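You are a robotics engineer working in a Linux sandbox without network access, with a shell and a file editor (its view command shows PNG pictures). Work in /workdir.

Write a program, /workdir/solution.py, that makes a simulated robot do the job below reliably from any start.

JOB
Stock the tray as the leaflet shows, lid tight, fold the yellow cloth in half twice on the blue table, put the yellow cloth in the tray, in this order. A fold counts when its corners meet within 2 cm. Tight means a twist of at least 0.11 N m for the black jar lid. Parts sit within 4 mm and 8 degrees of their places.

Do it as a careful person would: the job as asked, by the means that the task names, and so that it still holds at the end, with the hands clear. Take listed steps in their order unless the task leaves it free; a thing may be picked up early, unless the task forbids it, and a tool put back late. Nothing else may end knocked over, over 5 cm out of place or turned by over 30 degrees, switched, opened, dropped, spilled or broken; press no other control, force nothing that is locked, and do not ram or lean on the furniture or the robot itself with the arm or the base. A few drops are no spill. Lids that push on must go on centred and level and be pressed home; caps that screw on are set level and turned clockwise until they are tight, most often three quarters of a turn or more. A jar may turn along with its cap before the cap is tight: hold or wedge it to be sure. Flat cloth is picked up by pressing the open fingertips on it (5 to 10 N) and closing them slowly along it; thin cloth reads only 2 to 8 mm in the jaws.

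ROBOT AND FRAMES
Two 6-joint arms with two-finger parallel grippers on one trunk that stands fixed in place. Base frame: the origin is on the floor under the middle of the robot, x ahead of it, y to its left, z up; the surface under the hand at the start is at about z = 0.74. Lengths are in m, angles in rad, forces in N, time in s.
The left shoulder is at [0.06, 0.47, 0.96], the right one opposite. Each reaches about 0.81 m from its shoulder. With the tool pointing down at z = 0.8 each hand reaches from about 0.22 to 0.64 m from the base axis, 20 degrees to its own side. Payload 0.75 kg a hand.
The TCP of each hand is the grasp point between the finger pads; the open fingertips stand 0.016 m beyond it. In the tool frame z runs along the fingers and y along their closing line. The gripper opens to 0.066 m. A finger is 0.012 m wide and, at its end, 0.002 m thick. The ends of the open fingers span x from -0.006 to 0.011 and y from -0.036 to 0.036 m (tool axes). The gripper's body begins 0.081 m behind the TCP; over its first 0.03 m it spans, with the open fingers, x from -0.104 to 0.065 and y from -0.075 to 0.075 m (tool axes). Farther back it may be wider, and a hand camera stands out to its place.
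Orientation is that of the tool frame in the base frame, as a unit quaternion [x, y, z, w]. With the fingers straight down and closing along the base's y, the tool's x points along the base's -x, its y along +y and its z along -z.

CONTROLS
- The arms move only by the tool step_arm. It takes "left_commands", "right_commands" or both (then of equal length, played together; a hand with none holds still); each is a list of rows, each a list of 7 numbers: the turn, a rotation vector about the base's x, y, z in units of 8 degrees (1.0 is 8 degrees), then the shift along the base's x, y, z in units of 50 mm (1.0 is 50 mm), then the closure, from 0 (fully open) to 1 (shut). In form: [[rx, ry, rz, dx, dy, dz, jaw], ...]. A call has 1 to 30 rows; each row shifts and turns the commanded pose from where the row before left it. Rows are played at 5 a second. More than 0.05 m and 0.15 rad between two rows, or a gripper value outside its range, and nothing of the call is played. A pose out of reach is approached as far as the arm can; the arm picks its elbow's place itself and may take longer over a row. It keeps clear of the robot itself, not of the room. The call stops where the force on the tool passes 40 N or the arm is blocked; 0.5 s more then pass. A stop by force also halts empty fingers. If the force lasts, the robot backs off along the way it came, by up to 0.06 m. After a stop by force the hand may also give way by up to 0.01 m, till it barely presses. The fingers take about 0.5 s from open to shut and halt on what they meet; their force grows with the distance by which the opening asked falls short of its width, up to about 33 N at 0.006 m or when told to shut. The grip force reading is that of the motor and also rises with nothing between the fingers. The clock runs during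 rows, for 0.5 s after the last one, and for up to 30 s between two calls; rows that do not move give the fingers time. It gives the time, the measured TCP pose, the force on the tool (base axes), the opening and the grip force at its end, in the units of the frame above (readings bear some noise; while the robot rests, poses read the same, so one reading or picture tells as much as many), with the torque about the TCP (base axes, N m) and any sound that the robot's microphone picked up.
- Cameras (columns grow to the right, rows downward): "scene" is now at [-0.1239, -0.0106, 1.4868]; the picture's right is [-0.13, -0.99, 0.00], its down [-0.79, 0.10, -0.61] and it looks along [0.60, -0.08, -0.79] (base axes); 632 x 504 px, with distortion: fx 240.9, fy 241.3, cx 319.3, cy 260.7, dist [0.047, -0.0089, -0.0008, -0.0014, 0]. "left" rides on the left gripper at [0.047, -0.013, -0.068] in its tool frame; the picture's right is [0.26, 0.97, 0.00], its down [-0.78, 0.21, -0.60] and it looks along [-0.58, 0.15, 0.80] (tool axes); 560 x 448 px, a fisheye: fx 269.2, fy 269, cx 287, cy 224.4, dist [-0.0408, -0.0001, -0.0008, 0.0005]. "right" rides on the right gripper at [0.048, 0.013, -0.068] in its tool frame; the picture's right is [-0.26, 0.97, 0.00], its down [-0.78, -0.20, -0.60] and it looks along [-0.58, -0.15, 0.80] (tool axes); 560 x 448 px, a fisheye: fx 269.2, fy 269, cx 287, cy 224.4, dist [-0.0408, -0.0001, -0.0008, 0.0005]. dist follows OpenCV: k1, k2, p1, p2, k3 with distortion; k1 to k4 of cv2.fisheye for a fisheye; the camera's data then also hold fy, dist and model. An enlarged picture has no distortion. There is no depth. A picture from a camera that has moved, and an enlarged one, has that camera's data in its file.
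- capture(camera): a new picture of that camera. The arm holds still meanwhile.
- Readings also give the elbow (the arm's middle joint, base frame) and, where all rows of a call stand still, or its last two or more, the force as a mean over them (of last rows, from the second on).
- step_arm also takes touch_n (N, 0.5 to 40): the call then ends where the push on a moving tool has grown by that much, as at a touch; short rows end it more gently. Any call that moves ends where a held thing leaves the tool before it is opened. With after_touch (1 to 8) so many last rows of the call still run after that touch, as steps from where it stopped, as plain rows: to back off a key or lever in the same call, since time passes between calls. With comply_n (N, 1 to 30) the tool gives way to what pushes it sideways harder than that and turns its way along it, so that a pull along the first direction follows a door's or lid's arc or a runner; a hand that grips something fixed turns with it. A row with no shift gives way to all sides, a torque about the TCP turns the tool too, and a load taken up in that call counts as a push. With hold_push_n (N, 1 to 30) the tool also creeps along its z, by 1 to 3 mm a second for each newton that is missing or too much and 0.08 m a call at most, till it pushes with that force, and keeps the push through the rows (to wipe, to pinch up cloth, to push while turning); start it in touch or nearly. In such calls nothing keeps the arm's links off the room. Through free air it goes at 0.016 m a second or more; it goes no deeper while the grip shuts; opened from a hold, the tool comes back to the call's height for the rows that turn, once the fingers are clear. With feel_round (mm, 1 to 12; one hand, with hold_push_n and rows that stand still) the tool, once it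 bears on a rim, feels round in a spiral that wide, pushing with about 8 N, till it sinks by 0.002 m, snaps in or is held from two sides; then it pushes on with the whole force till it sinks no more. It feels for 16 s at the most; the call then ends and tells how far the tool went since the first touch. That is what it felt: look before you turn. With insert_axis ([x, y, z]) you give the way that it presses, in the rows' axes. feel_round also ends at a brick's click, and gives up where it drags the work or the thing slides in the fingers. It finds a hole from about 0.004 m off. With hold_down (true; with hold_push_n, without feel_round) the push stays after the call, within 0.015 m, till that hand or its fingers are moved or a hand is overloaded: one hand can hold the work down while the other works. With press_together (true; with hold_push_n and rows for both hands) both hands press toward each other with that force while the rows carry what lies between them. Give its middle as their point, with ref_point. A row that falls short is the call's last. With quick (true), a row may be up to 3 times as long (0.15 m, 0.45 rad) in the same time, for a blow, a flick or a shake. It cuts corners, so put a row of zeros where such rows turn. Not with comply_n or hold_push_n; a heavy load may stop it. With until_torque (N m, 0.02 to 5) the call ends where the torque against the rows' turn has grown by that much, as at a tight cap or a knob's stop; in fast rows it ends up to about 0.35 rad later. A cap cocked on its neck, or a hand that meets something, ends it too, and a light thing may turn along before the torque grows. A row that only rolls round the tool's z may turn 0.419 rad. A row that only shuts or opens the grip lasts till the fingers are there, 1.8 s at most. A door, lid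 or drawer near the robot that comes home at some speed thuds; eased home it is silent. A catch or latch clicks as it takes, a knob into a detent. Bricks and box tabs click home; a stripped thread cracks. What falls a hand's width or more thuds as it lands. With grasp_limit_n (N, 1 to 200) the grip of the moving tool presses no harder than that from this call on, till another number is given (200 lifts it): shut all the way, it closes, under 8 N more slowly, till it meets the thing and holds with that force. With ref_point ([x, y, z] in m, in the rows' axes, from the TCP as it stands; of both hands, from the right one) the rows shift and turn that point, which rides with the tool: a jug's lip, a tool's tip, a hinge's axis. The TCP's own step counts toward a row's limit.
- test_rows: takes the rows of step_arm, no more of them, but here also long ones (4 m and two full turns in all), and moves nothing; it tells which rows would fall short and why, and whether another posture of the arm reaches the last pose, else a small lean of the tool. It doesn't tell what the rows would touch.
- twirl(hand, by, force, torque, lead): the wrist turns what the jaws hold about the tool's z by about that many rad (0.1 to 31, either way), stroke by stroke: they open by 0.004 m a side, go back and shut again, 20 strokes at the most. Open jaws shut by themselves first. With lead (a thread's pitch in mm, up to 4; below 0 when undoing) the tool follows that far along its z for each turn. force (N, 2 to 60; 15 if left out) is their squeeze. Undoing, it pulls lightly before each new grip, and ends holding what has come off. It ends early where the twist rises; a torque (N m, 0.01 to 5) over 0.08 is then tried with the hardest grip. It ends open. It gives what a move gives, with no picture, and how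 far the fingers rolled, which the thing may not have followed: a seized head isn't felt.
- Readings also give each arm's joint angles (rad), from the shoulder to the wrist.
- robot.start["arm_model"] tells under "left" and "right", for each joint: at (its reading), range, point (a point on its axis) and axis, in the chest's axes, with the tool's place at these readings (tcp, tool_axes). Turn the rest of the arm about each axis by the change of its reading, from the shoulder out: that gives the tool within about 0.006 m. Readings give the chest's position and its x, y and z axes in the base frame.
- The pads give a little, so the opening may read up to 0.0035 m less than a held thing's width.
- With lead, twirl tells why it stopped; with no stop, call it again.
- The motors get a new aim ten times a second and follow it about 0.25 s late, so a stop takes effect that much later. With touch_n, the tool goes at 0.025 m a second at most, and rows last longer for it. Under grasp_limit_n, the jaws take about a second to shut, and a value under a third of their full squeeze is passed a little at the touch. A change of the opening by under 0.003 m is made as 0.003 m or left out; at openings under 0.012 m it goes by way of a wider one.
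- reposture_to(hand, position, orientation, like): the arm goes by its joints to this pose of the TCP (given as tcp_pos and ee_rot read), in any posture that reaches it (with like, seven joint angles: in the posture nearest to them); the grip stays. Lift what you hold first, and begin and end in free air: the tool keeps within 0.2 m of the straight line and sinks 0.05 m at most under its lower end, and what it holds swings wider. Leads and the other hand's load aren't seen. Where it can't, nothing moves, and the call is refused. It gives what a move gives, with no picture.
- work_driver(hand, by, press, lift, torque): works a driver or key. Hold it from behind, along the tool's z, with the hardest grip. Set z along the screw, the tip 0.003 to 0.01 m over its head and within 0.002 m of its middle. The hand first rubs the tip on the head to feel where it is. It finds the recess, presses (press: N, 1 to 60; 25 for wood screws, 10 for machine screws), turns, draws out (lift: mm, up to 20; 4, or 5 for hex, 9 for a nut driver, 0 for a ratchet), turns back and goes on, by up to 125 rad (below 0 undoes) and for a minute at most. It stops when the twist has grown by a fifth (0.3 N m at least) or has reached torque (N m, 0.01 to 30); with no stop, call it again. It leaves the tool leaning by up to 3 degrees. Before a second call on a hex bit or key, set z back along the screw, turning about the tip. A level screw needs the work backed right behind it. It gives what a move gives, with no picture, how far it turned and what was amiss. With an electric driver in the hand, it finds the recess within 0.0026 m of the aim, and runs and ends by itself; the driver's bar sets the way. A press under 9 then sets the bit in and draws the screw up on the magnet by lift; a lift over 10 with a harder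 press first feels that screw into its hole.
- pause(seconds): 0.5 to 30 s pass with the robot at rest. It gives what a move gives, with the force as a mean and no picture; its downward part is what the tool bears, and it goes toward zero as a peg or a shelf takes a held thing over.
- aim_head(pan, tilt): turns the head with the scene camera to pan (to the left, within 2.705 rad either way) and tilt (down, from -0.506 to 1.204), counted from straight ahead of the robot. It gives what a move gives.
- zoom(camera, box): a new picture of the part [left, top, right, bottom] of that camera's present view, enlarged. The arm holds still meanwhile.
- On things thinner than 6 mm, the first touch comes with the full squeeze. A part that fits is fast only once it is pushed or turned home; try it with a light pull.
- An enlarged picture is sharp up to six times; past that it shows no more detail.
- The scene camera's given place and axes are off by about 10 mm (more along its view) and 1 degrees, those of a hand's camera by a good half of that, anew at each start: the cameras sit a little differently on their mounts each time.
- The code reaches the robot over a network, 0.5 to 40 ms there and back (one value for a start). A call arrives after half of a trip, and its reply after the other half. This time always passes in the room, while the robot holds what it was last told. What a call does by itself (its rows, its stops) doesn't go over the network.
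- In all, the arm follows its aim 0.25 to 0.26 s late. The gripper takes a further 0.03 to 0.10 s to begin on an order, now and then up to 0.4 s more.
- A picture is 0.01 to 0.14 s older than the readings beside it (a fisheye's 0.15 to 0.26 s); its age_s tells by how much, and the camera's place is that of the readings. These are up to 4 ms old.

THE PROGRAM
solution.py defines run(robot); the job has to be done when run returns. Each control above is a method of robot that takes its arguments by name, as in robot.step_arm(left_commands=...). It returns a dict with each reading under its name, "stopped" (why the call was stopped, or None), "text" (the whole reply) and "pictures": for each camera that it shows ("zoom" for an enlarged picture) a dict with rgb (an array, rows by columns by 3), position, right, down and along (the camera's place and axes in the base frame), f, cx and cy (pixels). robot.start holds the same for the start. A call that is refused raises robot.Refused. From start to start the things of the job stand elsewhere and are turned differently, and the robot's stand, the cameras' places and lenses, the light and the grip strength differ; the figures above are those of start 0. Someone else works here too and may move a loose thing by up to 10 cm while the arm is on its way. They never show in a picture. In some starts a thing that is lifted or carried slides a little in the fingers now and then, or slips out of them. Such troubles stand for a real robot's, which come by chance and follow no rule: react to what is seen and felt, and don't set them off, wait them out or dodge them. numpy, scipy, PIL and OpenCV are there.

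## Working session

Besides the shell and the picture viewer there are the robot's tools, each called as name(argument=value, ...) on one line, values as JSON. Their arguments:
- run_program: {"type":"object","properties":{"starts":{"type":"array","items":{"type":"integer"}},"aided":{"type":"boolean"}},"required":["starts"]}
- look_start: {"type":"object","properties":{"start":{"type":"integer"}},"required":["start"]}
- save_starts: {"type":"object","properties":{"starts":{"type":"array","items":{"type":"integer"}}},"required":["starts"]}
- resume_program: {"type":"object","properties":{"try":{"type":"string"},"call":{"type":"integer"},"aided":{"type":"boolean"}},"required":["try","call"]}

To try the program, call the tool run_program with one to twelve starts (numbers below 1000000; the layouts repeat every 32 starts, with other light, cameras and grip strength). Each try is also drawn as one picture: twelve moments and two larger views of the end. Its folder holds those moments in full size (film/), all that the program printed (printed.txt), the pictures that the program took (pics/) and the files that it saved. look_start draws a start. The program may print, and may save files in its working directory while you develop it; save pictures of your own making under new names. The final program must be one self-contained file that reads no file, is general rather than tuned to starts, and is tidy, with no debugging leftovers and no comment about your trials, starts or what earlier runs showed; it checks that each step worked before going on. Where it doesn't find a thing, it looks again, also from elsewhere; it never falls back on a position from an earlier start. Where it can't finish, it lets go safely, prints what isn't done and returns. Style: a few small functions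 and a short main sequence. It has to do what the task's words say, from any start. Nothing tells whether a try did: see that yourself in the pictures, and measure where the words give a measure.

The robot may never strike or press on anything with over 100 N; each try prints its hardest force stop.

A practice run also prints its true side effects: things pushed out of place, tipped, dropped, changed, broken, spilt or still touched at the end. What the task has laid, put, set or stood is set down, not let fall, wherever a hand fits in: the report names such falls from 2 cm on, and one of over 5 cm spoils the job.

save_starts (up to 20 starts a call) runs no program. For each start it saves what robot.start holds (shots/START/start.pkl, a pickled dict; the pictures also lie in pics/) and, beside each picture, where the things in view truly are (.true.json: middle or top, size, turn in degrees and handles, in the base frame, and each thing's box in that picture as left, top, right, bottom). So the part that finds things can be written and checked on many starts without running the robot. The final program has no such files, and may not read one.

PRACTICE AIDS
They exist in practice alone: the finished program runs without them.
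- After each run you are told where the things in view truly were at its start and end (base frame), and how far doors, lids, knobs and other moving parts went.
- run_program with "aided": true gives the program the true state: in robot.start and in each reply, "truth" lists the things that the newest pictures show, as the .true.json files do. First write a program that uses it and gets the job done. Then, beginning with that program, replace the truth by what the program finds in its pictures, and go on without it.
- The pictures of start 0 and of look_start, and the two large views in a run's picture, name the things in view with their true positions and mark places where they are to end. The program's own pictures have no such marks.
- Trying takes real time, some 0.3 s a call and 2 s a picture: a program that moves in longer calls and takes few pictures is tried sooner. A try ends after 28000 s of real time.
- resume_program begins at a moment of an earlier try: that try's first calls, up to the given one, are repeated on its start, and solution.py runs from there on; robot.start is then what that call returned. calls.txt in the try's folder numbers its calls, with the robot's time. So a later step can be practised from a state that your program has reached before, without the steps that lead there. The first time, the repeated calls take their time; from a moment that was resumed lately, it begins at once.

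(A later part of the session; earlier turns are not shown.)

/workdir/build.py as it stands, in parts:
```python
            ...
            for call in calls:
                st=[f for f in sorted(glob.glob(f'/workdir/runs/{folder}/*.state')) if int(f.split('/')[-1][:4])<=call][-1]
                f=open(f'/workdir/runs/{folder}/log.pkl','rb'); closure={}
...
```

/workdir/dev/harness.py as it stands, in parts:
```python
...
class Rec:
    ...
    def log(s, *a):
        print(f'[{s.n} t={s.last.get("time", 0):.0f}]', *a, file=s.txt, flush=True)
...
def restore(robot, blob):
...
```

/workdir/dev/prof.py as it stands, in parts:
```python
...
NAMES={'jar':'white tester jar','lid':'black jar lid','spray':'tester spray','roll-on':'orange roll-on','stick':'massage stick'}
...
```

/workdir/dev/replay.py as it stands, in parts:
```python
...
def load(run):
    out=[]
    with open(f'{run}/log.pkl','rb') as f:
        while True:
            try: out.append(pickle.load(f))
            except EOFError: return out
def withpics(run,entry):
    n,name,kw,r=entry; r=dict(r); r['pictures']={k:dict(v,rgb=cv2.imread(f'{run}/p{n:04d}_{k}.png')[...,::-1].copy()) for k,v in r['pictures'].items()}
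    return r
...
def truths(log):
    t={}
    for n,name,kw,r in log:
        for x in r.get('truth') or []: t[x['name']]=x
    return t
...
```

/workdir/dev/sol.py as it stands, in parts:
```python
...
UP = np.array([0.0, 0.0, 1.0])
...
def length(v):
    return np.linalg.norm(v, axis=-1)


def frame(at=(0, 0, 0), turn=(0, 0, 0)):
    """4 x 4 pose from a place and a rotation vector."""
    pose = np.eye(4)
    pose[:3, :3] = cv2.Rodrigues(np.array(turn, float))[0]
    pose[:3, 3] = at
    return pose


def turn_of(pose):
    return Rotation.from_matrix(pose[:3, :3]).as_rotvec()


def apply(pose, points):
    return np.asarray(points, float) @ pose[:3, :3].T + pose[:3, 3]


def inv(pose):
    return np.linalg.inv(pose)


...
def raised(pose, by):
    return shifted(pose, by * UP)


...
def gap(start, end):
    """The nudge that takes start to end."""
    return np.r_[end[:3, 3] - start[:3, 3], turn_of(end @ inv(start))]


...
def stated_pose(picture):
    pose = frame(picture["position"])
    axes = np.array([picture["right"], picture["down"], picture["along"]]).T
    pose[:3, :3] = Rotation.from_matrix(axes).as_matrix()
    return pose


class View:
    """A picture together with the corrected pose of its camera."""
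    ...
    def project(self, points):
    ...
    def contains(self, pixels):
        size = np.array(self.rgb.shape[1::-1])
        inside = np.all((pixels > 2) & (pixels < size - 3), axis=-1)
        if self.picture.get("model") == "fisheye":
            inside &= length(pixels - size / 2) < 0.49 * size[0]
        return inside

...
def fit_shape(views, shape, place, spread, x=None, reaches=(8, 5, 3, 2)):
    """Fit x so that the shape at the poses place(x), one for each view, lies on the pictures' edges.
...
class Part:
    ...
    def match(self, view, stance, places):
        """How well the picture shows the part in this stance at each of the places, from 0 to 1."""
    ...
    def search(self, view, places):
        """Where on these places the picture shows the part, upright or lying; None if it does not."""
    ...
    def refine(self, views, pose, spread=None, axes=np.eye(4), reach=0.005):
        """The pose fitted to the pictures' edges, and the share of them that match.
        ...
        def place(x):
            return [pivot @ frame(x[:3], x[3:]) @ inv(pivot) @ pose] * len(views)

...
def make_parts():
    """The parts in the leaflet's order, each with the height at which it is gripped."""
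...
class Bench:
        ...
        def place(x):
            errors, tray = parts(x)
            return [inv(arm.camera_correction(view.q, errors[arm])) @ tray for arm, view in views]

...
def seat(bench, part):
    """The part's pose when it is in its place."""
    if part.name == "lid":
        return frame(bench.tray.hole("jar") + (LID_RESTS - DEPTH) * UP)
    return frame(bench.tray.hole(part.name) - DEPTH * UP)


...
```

```bash
cd /workdir; cat > dev/stocks.py <<'E'
import sys,glob,re
for run in sys.argv[1:]:
  for d in sorted(glob.glob(f'/workdir/runs/{run}*')):
    s=d.split('/')[-1][-7:]+':'; skip=False
    for l in open(d+'/log.txt'):
        if 'done set its' in l: skip=True
        if 'done tighten' in l: skip=False
        if 'done stock the stick' in l: break
        if skip: continue
        if m:=re.search(r'\[(\d+) .*\] plan (\S+) (\w+) .*?(None|\)\))$',l): s+=f" {m.group(2)}#{m.group(1)}{m.group(3)[0].upper()}{'' if m.group(4)=='None' else '>stop'}"
        if (m:=re.search(r'\] take \S+ (\S+)',l)) and float(m.group(1))<0.6: s+=f' take{m.group(1)}'
        if (m:=re.search(r'\] held \S+ (\S+) \[(.*)\]',l)):
            v=[float(x) for x in m.group(2).split()]
            if float(m.group(1))<0.5 or max(map(abs,v))>3: s+=f' held{m.group(1)}{[round(x) for x in v]}'
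        if (m:=re.search(r'\] put \S+ \[(.*)\]',l)) and max(abs(float(x)) for x in m.group(1).split()[:3])>2.5: s+=' put'+str([round(float(x)) for x in m.group(1).split()[:3]])
        if '] press' in l: s+=' FEEL'
        if 'stopped' in l: s+=' STOP#'+l.split()[0][1:]
        if m:=re.search(r'\] seated \S+ (\S+) \[(.*?)\] \[(.*)\]',l): s+=f' ({m.group(1)},{max(abs(float(x)) for x in m.group(2).split()[:3]):.0f},{float(m.group(3)):.2f})'
    print(s)
E
python3 dev/stocks.py 039
```

```text
start66: jar#47L>stop held0.42[0, 0, 0, 0, 0, 0] jar#83R take0.04 jar#92R put[2, 0, 3] (0.74,2,0.30) lid#133R held0.46[0, 0, -1, 0, -1, 0] (0.95,1,0.82) spray#291L>stop take0.57 held0.43[-2, 0, -4, -2, -3, 0] put[0, -1, 4] spray#330R take0.59 (0.61,1,0.30) roll-on#365R (0.65,4,0.13) stick#403R>stop stick#435R (0.58,1,0.45)
start67: jar#49L>stop held0.44[1, 2, -1, 0, 0, 0] put[0, -1, 3] jar#84R (0.76,2,0.28) lid#119R take0.0 lid#128R held0.45[0, 0, 0, 0, -3, 0] (0.95,1,0.80) spray#314R (0.65,1,0.29) roll-on#351R (0.66,4,0.11) stick#388R (0.59,1,0.41)
start69: jar#48R (0.81,3,0.32) lid#84R held0.43[1, 0, 0, 0, -1, 0] (0.96,1,0.79) spray#266L>stop take0.52 held0.5[-2, 1, -3, -1, -4, 0] spray#302R take0.57 (0.63,0,0.31) roll-on#338R (0.68,3,0.13) stick#375L>stop stick#408R (0.56,1,0.47)
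start72: jar#49L>stop jar#80R (0.8,2,0.34) lid#115R held0.46[0, -1, -1, 0, -1, 0] (0.96,2,0.78) spray#590L>stop held0.42[-2, 1, 3, 0, -1, 0] spray#621R (0.65,1,0.28) roll-on#656R (0.73,4,0.08) stick#694L>stop stick#726R (0.61,1,0.39)
start75: jar#49R (0.77,2,0.31) lid#88R (0.95,2,0.83)
start76: jar#50L>stop jar#83R (0.73,1,0.29) lid#118L>stop take0.0 lid#127L>stop take0.55 held0.26[-2, 0, 1, 0, 4, 0] lid#158R (0.96,2,0.83) spray#272L>stop take0.56 held0.39[0, 0, 0, 0, 0, 0] spray#306R take0.54 take0.5 held0.79[2, 0, 3, -1, 0, 0] (0.62,2,0.23) roll-on#342R (0.68,4,0.07) stick#381L>stop stick#412R (0.58,1,0.29)
start79: jar#50L>stop held0.49[0, 2, 4, -2, -1, 0] STOP#79 put[3, -2, 11] held0.38[-3, 1, -8, -1, -11, 0] STOP#90 put[2, -3, 20] held0.41[0, 0, 0, 0, 0, 0] STOP#101 put[2, -3, 21] STOP#108 held0.39[0, 0, 0, 0, -1, 0] STOP#115 put[3, -4, 21] held0.44[-1, 3, -3, -2, -4, 0] STOP#129 put[5, -1, 18] held0.49[0, 1, 2, -1, 0, 0] STOP#141 put[3, -1, 16] held0.42[-2, 0, -1, -1, -6, 0] STOP#154 put[3, -3, 18] held0.4[-1, 0, -1, -1, -2, 0] STOP#165 put[3, -2, 18] jar#175L>stop jar#206R held0.86[2, 0, 3, 0, 0, 0] (0.78,3,0.32) lid#242R (0.95,1,0.80)
start82: jar#49L>stop held0.45[0, 0, 0, 0, 0, 0] jar#81R (0.8,2,0.32) lid#121R (0.95,1,0.80) spray#280R take0.55 take0.53 (0.57,2,0.23) roll-on#317R (0.68,4,0.07) stick#354R (0.57,0,0.39)
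start83: jar#48R (0.79,3,0.29) lid#87L>stop held0.61[0, 1, 0, 0, -4, 0] lid#118R (0.94,1,0.82) spray#302R (0.65,0,0.30) roll-on#337R (0.66,3,0.08) stick#374L>stop stick#405R held0.68[2, 0, -4, 0, 1, -1] (0.58,1,0.42)
start85: jar#48R (0.78,1,0.30) lid#90R (0.98,1,0.79) spray#186R take0.58 (0.63,0,0.29) roll-on#222R (0.7,4,0.09) stick#264R take0.0 stick#273R (0.65,1,0.47)
start87: jar#49L>stop jar#81R (0.75,3,0.28) lid#119R (0.9,1,0.80) spray#215R held0.41[0, 0, 3, 0, 0, 0] (0.67,1,0.22) roll-on#254R (0.69,5,0.11) stick#292R>stop held0.84[1, 0, 7, 0, -3, 0] stick#324R (0.58,0,0.41)
start91: jar#50R take0.0 jar#59R (0.77,3,0.31) lid#100L>stop held0.41[0, 0, 0, 0, -1, 0] lid#131R (0.98,1,0.83) spray#208L>stop spray#241R (0.64,0,0.35) roll-on#282R (0.69,4,0.09) stick#320R held0.67[0, -1, 3, 0, -4, 0] (0.58,1,0.46)
```

```bash
cd /workdir; awk -F'[][ ]' '$2>=56 && $2<=92' runs/039_start79/log.txt | cut -c1-170; ls runs/039_start79/p00[6-9]*; python3 - <<'E'
import pickle
f=open('/workdir/runs/039_start79/log.pkl','rb')
while True:
    n,name,kw,r=pickle.load(f)
    if n>180: break
    for t in r.get('truth') or []:
        if t['name']=='white tester jar' and name!='step_arm': print(n,t['centre'],t['tilt'],r.get('left_tcp_pos'),end='; ')
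E
```

```text
[56 t=69] move left [0.3884 0.1618 0.8006] [ 0.3  0.2  0.2  0.1 -0.  -0.1] [ 0.9 -0.8  3.4] 0.0611 
[57 t=70] move left [0.3884 0.1618 0.7969] [ 0.3  0.4  0.2  0.1 -0.  -0.1] [1.2 0.  3.9] 0.0611 
[58 t=70] move left [0.3884 0.1618 0.7956] [ 0.1  0.7 -0.9  0.3  0.1 -0.1] [-1.2  0.4  3.2] 0.0611 
[60 t=71] take jar 0.82 [-0.2 -0.1  0. ] [ 0.2  0.8 10.9  4.9  2.6 -1.3]
[61 t=72] move left [0.3883 0.1617 0.789 ] [ 0.3 -1.2  0.9 -0.4  0.1  0.3] [0.7 0.2 3.3] 0.0611 
[62 t=73] move left [0.3883 0.1617 0.786 ] [ 0.3  0.4  0.5 -0.1  0.1 -0.3] [0.7 0.8 3.1] 0.0611 
[63 t=73] move left [0.3883 0.1617 0.7836] [-1.   0.7 -1.2  0.3  0.   0.4] [-2.8  2.4  2.9] 0.0611 
[65 t=76] move left [0.3869 0.1624 0.8015] [ 1.1 -1.1  1.2 -0.2 -0.3  0. ] [ 1.7 -1.5 -7.4] 0.0366 
[66 t=78] move left [0.3104 0.0793 0.8168] [-1.8 -0.3 -0.6  0.1  0.2 -0.4] [-5.8  7.5  0.1] 0.0365 
[67 t=78] move left [0.3104 0.0793 0.806 ] [ 1.4  0.   1.3 -0.1 -0.   0. ] [ 1.2 -0.8  2.6] 0.0365 
[68 t=79] move left [0.3104 0.0793 0.8015] [ 1.4  0.7  1.  -0.2 -0.1  0.2] [ 1.8 -1.1  7.7] 0.0366 
[69 t=80] move left [0.3104 0.0793 0.7985] [ 2.1 -0.8  4.  -0.2 -0.4  0.1] [-5.1  8.6 10.3] 0.0366 
[70 t=80] move left [0.3104 0.0793 0.7985] [ 2.2 -0.8  3.9 -0.3 -0.5  0. ] [ 1.1  1.3 16.2] 0.0366 
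[71 t=81] move left [0.3104 0.0793 0.7984] [ 2.3 -0.9  3.7 -0.3 -0.3 -0. ] [-2.4  8.6 18.3] 0.0366 
[74 t=82] held jar 0.49 [-0.4  2.4  3.7 -1.8 -1.  -0. ]
[75 t=83] move left [0.3098 0.0784 0.7947] [ 3.5 -0.7  4.6 -0.4 -0.5  0.1] [-4.3 10.7 21.8] 0.0367 
[76 t=84] move left [0.3098 0.0784 0.7934] [ 3.9 -0.8  5.1 -0.6 -0.2  0.4] [-3.3 11.3 27.8] 0.0369 
[77 t=84] move left [0.3098 0.0784 0.793 ] [ 4.  -0.6  3.8 -0.7 -0.3  0.5] [ 2.6  3.9 31.2] 0.0369 
[78 t=85] move left [0.3098 0.0784 0.7922] [ 3.9 -0.5  4.6 -0.5 -0.6  0.4] [ 0.2  8.3 35.2] 0.0366 
[79 t=86] move left [0.3098 0.0784 0.7921] [ 3.3 -2.2  4.1 -0.3 -0.3  0.3] [ 4.2 -6.3  2.1] 0.0366 stopped in row 1 (left hand): the force on the tool passed its limit at
[80 t=87] move left [0.3098 0.0784 0.7909] [ 3.3 -1.7  5.4 -0.9 -0.8  0.4] [ 3.9 -5.9  7.6] 0.0366 
[81 t=87] move left [0.3098 0.0784 0.7909] [ 3.2 -1.7  5.6 -0.8 -0.7  0.3] [-1.3  4.2  6.4] 0.0366 
[82 t=88] move left [0.3098 0.0784 0.791 ] [ 3.2 -1.7  5.4 -0.3 -0.3 -0.3] [-1.1  4.4 11.1] 0.0366 
[82 t=88] put jar [ 3.2 -1.7 10.9 -5.6 -6.  -5.4]
[83 t=89] move left [0.3098 0.0784 0.8105] [ -6.3   4.9 -12.6   1.3   1.   -0.4] [ 7.2 -8.8 -5.9] 0.0366 
[86 t=90] held jar 0.38 [ -2.7   0.6  -7.6  -0.6 -10.8  -0.1]
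[87 t=91] move left [0.3116 0.0746 0.7892] [-0.7 -3.4  9.  -0.5 -0.4  0. ] [-8.1  9.1 11.8] 0.0366 
[88 t=92] move left [0.3116 0.0746 0.7889] [ 0.1 -3.5  9.4 -0.7 -0.5 -0.1] [-8.4 10.5 25. ] 0.0366 
[89 t=93] move left [0.3116 0.0746 0.789 ] [ 1.8 -3.   9.3 -0.8 -0.5 -0.2] [-6.2  6.  35.3] 0.0365 
[90 t=94] move left [0.3116 0.0746 0.788 ] [ 1.8 -3.4 10.1 -1.  -0.3  0. ] [-2.4  3.5  1.9] 0.0365 stopped in row 1 (left hand): the force on the tool passed its limit at
[90 t=94] put jar [  1.8  -3.4  20.4 -17.9  -4.8   0.1]
[91 t=94] move left [0.3116 0.0746 0.8027] [ 1.4 -1.   3.7 -0.5 -0.4  0.2] [ 5.9 -9.4 -5.7] 0.0365 
[92 t=95] move left [0.3116 0.0746 0.799 ] [ 0.7 -0.6  2.2 -0.1 -0.2 -0.1] [ 0.7 -0.6  2.5] 0.0365 
runs/039_start79/p0060_left.png
runs/039_start79/p0073_left.png
runs/039_start79/p0074_zoom.png
runs/039_start79/p0085_left.png
runs/039_start79/p0086_zoom.png
runs/039_start79/p0098_left.png
runs/039_start79/p0099_zoom.png
0 [0.372, 0.169, 0.766] 0 [0.3218, 0.1463, 1.0533]; 3 [0.372, 0.169, 0.766] 0 [0.3003, 0.4489, 1.0581]; 4 [0.372, 0.169, 0.766] 0 None; 5 [0.372, 0.169, 0.766] 0 None; 8 [0.372, 0.169, 0.766] 0 None; 11 [0.372, 0.169, 0.766] 0 None; 14 [0.372, 0.169, 0.766] 0 None; 17 [0.372, 0.169, 0.766] 0 None; 20 [0.372, 0.169, 0.766] 0 None; 23 [0.372, 0.169, 0.766] 0 None; 27 [0.372, 0.169, 0.766] 0 None; 30 [0.372, 0.169, 0.766] 0 None; 33 [0.372, 0.169, 0.766] 0 None; 36 [0.372, 0.169, 0.766] 0 None; 40 [0.372, 0.169, 0.766] 0 None; 43 [0.372, 0.169, 0.766] 0 None; 45 [0.372, 0.169, 0.766] 0 None; 46 [0.372, 0.169, 0.766] 0 None; 49 [0.372, 0.169, 0.766] 0 None; 50 [0.372, 0.169, 0.766] 0 None; 53 [0.372, 0.169, 0.766] 0 None; 60 [0.372, 0.169, 0.766] 0 None; 73 [0.302, 0.085, 0.766] 0 None; 74 [0.302, 0.085, 0.766] 0 None; 85 [0.291, 0.092, 0.769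] 2 None; 86 [0.291, 0.092, 0.769] 2 None; 98 [0.297, 0.085, 0.769] 12 None; 99 [0.297, 0.085, 0.769] 12 None; 110 [0.297, 0.085, 0.769] 10 None; 111 [0.297, 0.085, 0.769] 10 None; 124 [0.374, 0.17, 0.766] 1 None; 125 [0.374, 0.17, 0.766] 1 None; 137 [0.372, 0.167, 0.767] 3 None; 138 [0.372, 0.167, 0.767] 3 None; 150 [0.371, 0.167, 0.767] 4 None; 151 [0.371, 0.167, 0.767] 4 None; 163 [0.369, 0.169, 0.768] 7 None; 164 [0.369, 0.169, 0.768] 7 None; 174 [0.369, 0.174, 0.766] 0 None; 175 [0.369, 0.174, 0.766] 0 None; 178 [0.369, 0.174, 0.766] 0 None; 
```

```bash
cd /workdir/dev; cat > held2.py <<'E'
from prof import *
import re
P={p.name:p for p in make_parts()}
for run in sorted(glob.glob('/workdir/runs/039_*')):
    log=load(run); lines=open(run+'/log.txt').read()
    for f in sorted(glob.glob(run+'/*_held.pkl')):
        n=int(os.path.basename(f)[:4]); name,pose,vs,tray=pickle.load(open(f,'rb')); part=P[name]
        views=[]
        for k,(vp,hand) in zip((n-1,n),vs):
            pic=list(withpics(run,log[k])['pictures'].values())[0]; side='left' if 'left' in log[n-1][2].values() else 'right'
            views.append(View(pic,vp@inv(stated_pose(pic)),hand,log[n-2][3][side+'_grip_width']))
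        t=truths(log[:n+1]); w=t['wooden tray']; tz=t[NAMES[name]]['centre'][2]
        res=[]
        for s in (-0.008,0,0.008,0.016,0.024):
            start=raised(pose,-s)
            pivot=frame(apply(start,UP*part.grip),turn_of(hand)); place=lambda x:[pivot@frame(x[:3],x[3:])@inv(pivot)@start]*2
            px=min(v.picture['f']/length(v.eye-pivot[:3,3]) for v in views)*0.005
            x,sh=fit_shape(views,part,place,[0.004,0.001,0.004,0.015,0.15,0.015],reaches=np.maximum(px/np.array([1,1,2,4,8]),2.5))
            res.append(f"{1000*(apply(place(x)[0],UP*part.height/2)[2]-tz):4.0f}:{sh[0]:.2f}/{sh[1]:.2f}")
        if run[-2:] in('79','76','87'): print(run[-2:],n,name.ljust(7),side[0],' '.join(res))
E
python3 held2.py
```

```text
76 71 jar     l    2:0.87/0.36    2:0.88/0.38    2:0.85/0.47  -16:0.43/0.33  -17:0.50/0.31
76 105 jar     r    1:0.64/0.92    0:0.66/0.96    0:0.65/0.97  -15:0.41/0.48  -18:0.39/0.30
76 148 lid     l    7:0.41/0.20   -1:0.71/0.07   -5:0.60/0.07  -20:0.21/0.11  -28:0.20/0.07
76 178 lid     r   -1:0.59/0.79   -2:0.88/0.86   -4:0.63/0.44  -21:0.37/0.28  -29:0.44/0.58
76 296 spray   l    6:0.51/0.12   -0:0.61/0.17   -6:0.44/0.13  -12:0.35/0.07  -26:0.26/0.13
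76 328 spray   r    8:0.57/0.47   -1:0.72/0.83  -10:0.47/0.39  -15:0.40/0.41  -25:0.45/0.29
76 367 roll-on r    7:0.53/0.51   -0:0.63/0.64  -13:0.62/0.32  -16:0.52/0.40  -25:0.53/0.40
76 403 stick   l    5:0.46/0.38   -1:0.92/0.48   -1:0.87/0.42  -16:0.11/0.20  -24:0.03/0.20
76 435 stick   r    1:0.55/0.72    0:0.64/0.78   -5:0.56/0.54  -16:0.44/0.50  -19:0.57/0.58
79 74 jar     l   28:0.25/0.17   15:0.32/0.48    5:0.42/0.22   -1:0.74/0.58   -2:0.70/0.70
79 86 jar     l   24:0.39/0.22   17:0.40/0.33    4:0.35/0.23    0:0.36/0.26   -1:0.59/0.33
79 99 jar     l   23:0.43/0.19   17:0.41/0.38    5:0.52/0.21    0:0.56/0.23   -1:0.61/0.20
79 111 jar     l   25:0.39/0.26   18:0.40/0.36    5:0.49/0.20    1:0.65/0.23   -1:0.62/0.16
79 125 jar     l   27:0.23/0.35   17:0.36/0.40    6:0.36/0.20   -1:0.76/0.77   -1:0.77/0.77
79 138 jar     l   24:0.24/0.38   15:0.37/0.44    5:0.45/0.22   -4:0.53/0.93   -4:0.53/0.93
79 151 jar     l   26:0.26/0.41   15:0.43/0.37    6:0.53/0.21   -1:0.51/0.33   -4:0.57/0.94
79 164 jar     l   23:0.45/0.17   15:0.43/0.35    6:0.52/0.23   -1:0.51/0.50   -5:0.45/0.24
79 197 jar     l    3:0.39/0.03   -0:0.84/0.26   -0:0.84/0.28  -19:0.40/0.15  -20:0.40/0.29
79 229 jar     r    1:0.77/0.97    1:0.75/0.96   -0:0.80/0.57  -14:0.41/0.41  -17:0.42/0.38
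79 263 lid     r    3:0.40/0.77   -1:0.74/0.90   -4:0.66/0.24  -13:0.25/0.43  -30:0.47/0.53
87 72 jar     l    5:0.22/0.24   -1:0.67/0.87   -3:0.22/0.87  -20:0.32/0.27  -22:0.17/0.30
87 104 jar     r    4:0.28/0.37    2:0.75/0.92    1:0.80/0.91  -14:0.41/0.42  -17:0.39/0.45
87 141 lid     r    5:0.21/0.17   -0:0.85/0.60   -6:0.56/0.59  -21:0.28/0.44  -28:0.46/0.59
87 240 spray   r    8:0.55/0.00   -1:0.77/0.03  -12:0.42/0.13  -15:0.34/0.06  -25:0.31/0.10
87 277 roll-on r    1:0.56/0.80    1:0.59/0.84  -11:0.46/0.31  -19:0.44/0.46  -23:0.42/0.35
87 314 stick   r    0:0.87/0.85   -2:0.95/0.72   -4:0.95/0.70  -14:0.56/0.24  -19:0.55/0.27
87 346 stick   r    0:0.73/0.79    0:0.79/0.78   -7:0.52/0.40  -16:0.57/0.46  -16:0.54/0.49
```

```bash
cd /workdir/dev; cat > seat2.py <<'E'
from prof import *
import re
res={}
for run in sorted(glob.glob('/workdir/runs/039_*')):
    log=load(run); lines=open(run+'/log.txt').read()
    for m in re.finditer(r'\[(\d+) t=\d+\] seated (\S+)',lines):
        n=int(m.group(1)); st=[f for f in sorted(glob.glob(run+'/*.state')) if int(os.path.basename(f)[:4])>=n][0]
        b=restore(None,open(st,'rb').read()); v=View(withpics(run,log[n])['pictures']['zoom'],b.correction)
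        k=[p.name for p in b.parts].index(m.group(2))
        for j,part in enumerate(b.parts):
            goal=seat(b,part)
            if not v.contains(v.project(apply(goal,UP*part.height/2))) or (j<k and j<2): continue
            pose,share=part.refine([v],goal,[0.002,0.002,0.002,0.05,0.05,1e-3])
            res.setdefault((part.name,j<=k),[]).append((share,part.match(v,frame(),goal[None,:3,3])[0],1000*length(gap(goal,pose)[:3])))
for k in sorted(res):
    a=np.array(res[k]); print(k,len(a),a.min(0).round(2),a.max(0).round(2))
E
python3 seat2.py
```

```text
('jar', True) 12 [0.73 0.28 0.83] [0.81 0.34 3.44]
('lid', False) 12 [0.15 0.04 0.23] [0.56 0.09 4.81]
('lid', True) 12 [0.9  0.78 0.85] [0.98 0.83 2.22]
('roll-on', False) 34 [0.15 0.04 1.69] [0.24 0.05 3.7 ]
('roll-on', True) 20 [0.65 0.05 3.25] [0.73 0.14 5.85]
('spray', False) 24 [0.11 0.   0.7 ] [0.23 0.   3.43]
('spray', True) 30 [0.57 0.16 0.34] [0.67 0.37 2.83]
('stick', False) 28 [0.04 0.12 0.08] [0.19 0.2  1.94]
('stick', True) 10 [0.56 0.29 0.46] [0.65 0.47 1.22]
```

```bash
cd /workdir; for s in 66 67 69 72 76 82 83 85 87 91; do echo "== $s"; awk '/done stock the stick/{on=1} on' runs/039_start$s/log.txt | grep "snap\|trouble\|\] pinch\|trailing" | python3 -c "
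import sys,re
o=''
for l in sys.stdin:
    t=re.search(r'\[(\d+) t=(\d+)\] (\w+)',l); k=t.group(3)
    if k=='pinch': o+=' '+l.split()[3][0].upper()+re.search(r'width (\S+)',l).group(1)[3:].ljust(3,'0')[:3].lstrip('0')
    elif k=='snap':
        m=re.search(r'snap (\w+) \(\[\[.*\]\], ([\d.]+)\) (\[.*?\])',l); g=eval(m.group(3))
        if m.group(1) in('spread',): o+=f' |{t.group(1)} {m.group(2)}'
        elif m.group(1) in('fold1','turned','fold2','end'): o+=f' <{m.group(1)} {t.group(1)} {[x for x in g if x<100]}>'
    elif k=='trailing': o+=' tr'+' '.join(l.split()[4:6])
    else: o+=' !!'+l.split('trouble')[1].strip()[10:]
print(o)
"; done
```

```text
== 66
 |469 0.28 L22 |488 0.34 L19 |508 0.37 L19 R22 !!could not be carried |551 0.31 L80 |571 0.38 R22 |592 0.61 L16 R19 tr0.313 0.013 <fold1 632 [16, 16]> <turned 650 [16, 12]> L29 R38 tr0.158 0.005 <fold2 693 [32, 19, 36, 5, 33, 33]> R77 <end 715 [30, 22, 20, 3, 18, 31]>
== 67
 |425 0.29 L19 |444 0.41 L15 |468 0.33 R19 |489 0.6 L22 |510 0.31 R22 |531 0.4 R81 |553 0.76 L19 R15 tr0.313 0.007 <fold1 592 [12, 15]> <turned 610 [11, 15]> L28 R28 tr0.156 0.002 <fold2 652 [14, 5, 9, 18, 19, 8]> R40 <end 674 [15, 7, 9, 21, 17, 10]>
== 69
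 |447 0.26 L18 |469 0.39 R21 |491 0.97 L21 R14 tr0.317 0.014 <fold1 532 [12, 17]> <turned 551 [11, 16]> L24 R24 tr0.15 0.039 !!did not lie flat |594 0.25 L24 |613 0.3 L24 |634 0.33 L24 |655 0.29 L24 |677 0.3 L24 |698 0.34 R28 |719 0.44 R28
== 72
 |760 0.3 L23 |779 0.32 L17 |799 0.38 L L13 |836 0.32 L20 |857 0.41 R26
== 76
 |448 0.29 L70 !!could not be carried |471 0.41 L21 |490 0.46 R21 |511 0.69 L21 R18 tr0.316 0.011 <fold1 552 [8, 13]> <turned 570 [8, 13]> L28 R77 tr0.158 0.002 <fold2 615 [9, 10, 23, 28, 14, 29]> R77 <end 638 [10, 14, 23, 27, 18, 30]>
== 82
 |389 0.29 L21 |408 0.47 R18 |428 0.57 L18 R18 tr0.317 0.011 <fold1 467 [17, 9]> <turned 485 [19, 9]> L23 R39 tr0.157 0.003 <fold2 529 [12, 15, 27, 4, 26, 13]> R49 <end 551 [11, 12, 21, 3, 20, 12]>
== 83
 |442 0.3 L25 |461 0.42 R19 |480 0.49 L19 |502 0.28 L19 |523 0.32 R25 |546 0.39 R R16 |584 0.45 R40 |605 0.49 R18 |627 0.83 L18 R16 tr0.314 0.019 <fold1 669 [13, 12]> <turned 687 [12, 11]> L81 R73 tr0.203 0.012 !!did not lie flat
== 85
 |308 0.28 L22 |327 0.45 R22 |348 0.52 L22 R19 |385 0.95 L19 R19 tr0.316 0.013 <fold1 425 [7, 14]> <turned 444 [6, 14]> L26 R22 tr0.157 0.006 <fold2 487 [25, 11, 10, 17, 25, 15]> R41 <end 508 [22, 7, 8, 14, 21, 12]>
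== 87
 |360 0.27 L23 |379 0.4 R25 |400 0.57 L19 |421 0.3 L23 |444 0.46 R23 |465 0.49 L21 |486 0.24 L17 |510 0.27 R23 |532 0.44 L21 |552 0.34 R82 |574 0.67 L23 |595 0.38 L23 |617 0.35 R29 |639 0.56 L19 R23 |678 0.8 L21 |698 0.25 R51 !!could not be spread out
== 91
 |354 0.32 L22 |375 0.3 R37 |396 0.54 R22 |419 0.88 L24 R15 tr0.313 0.01 <fold1 459 [10, 11]> <turned 477 [9, 12]> L35 R81 tr0.157 0.002 <fold2 522 [19, 15, 9, 16, 22, 11]> R37 <end 544 [22, 7, 13, 15, 23, 15]>
```

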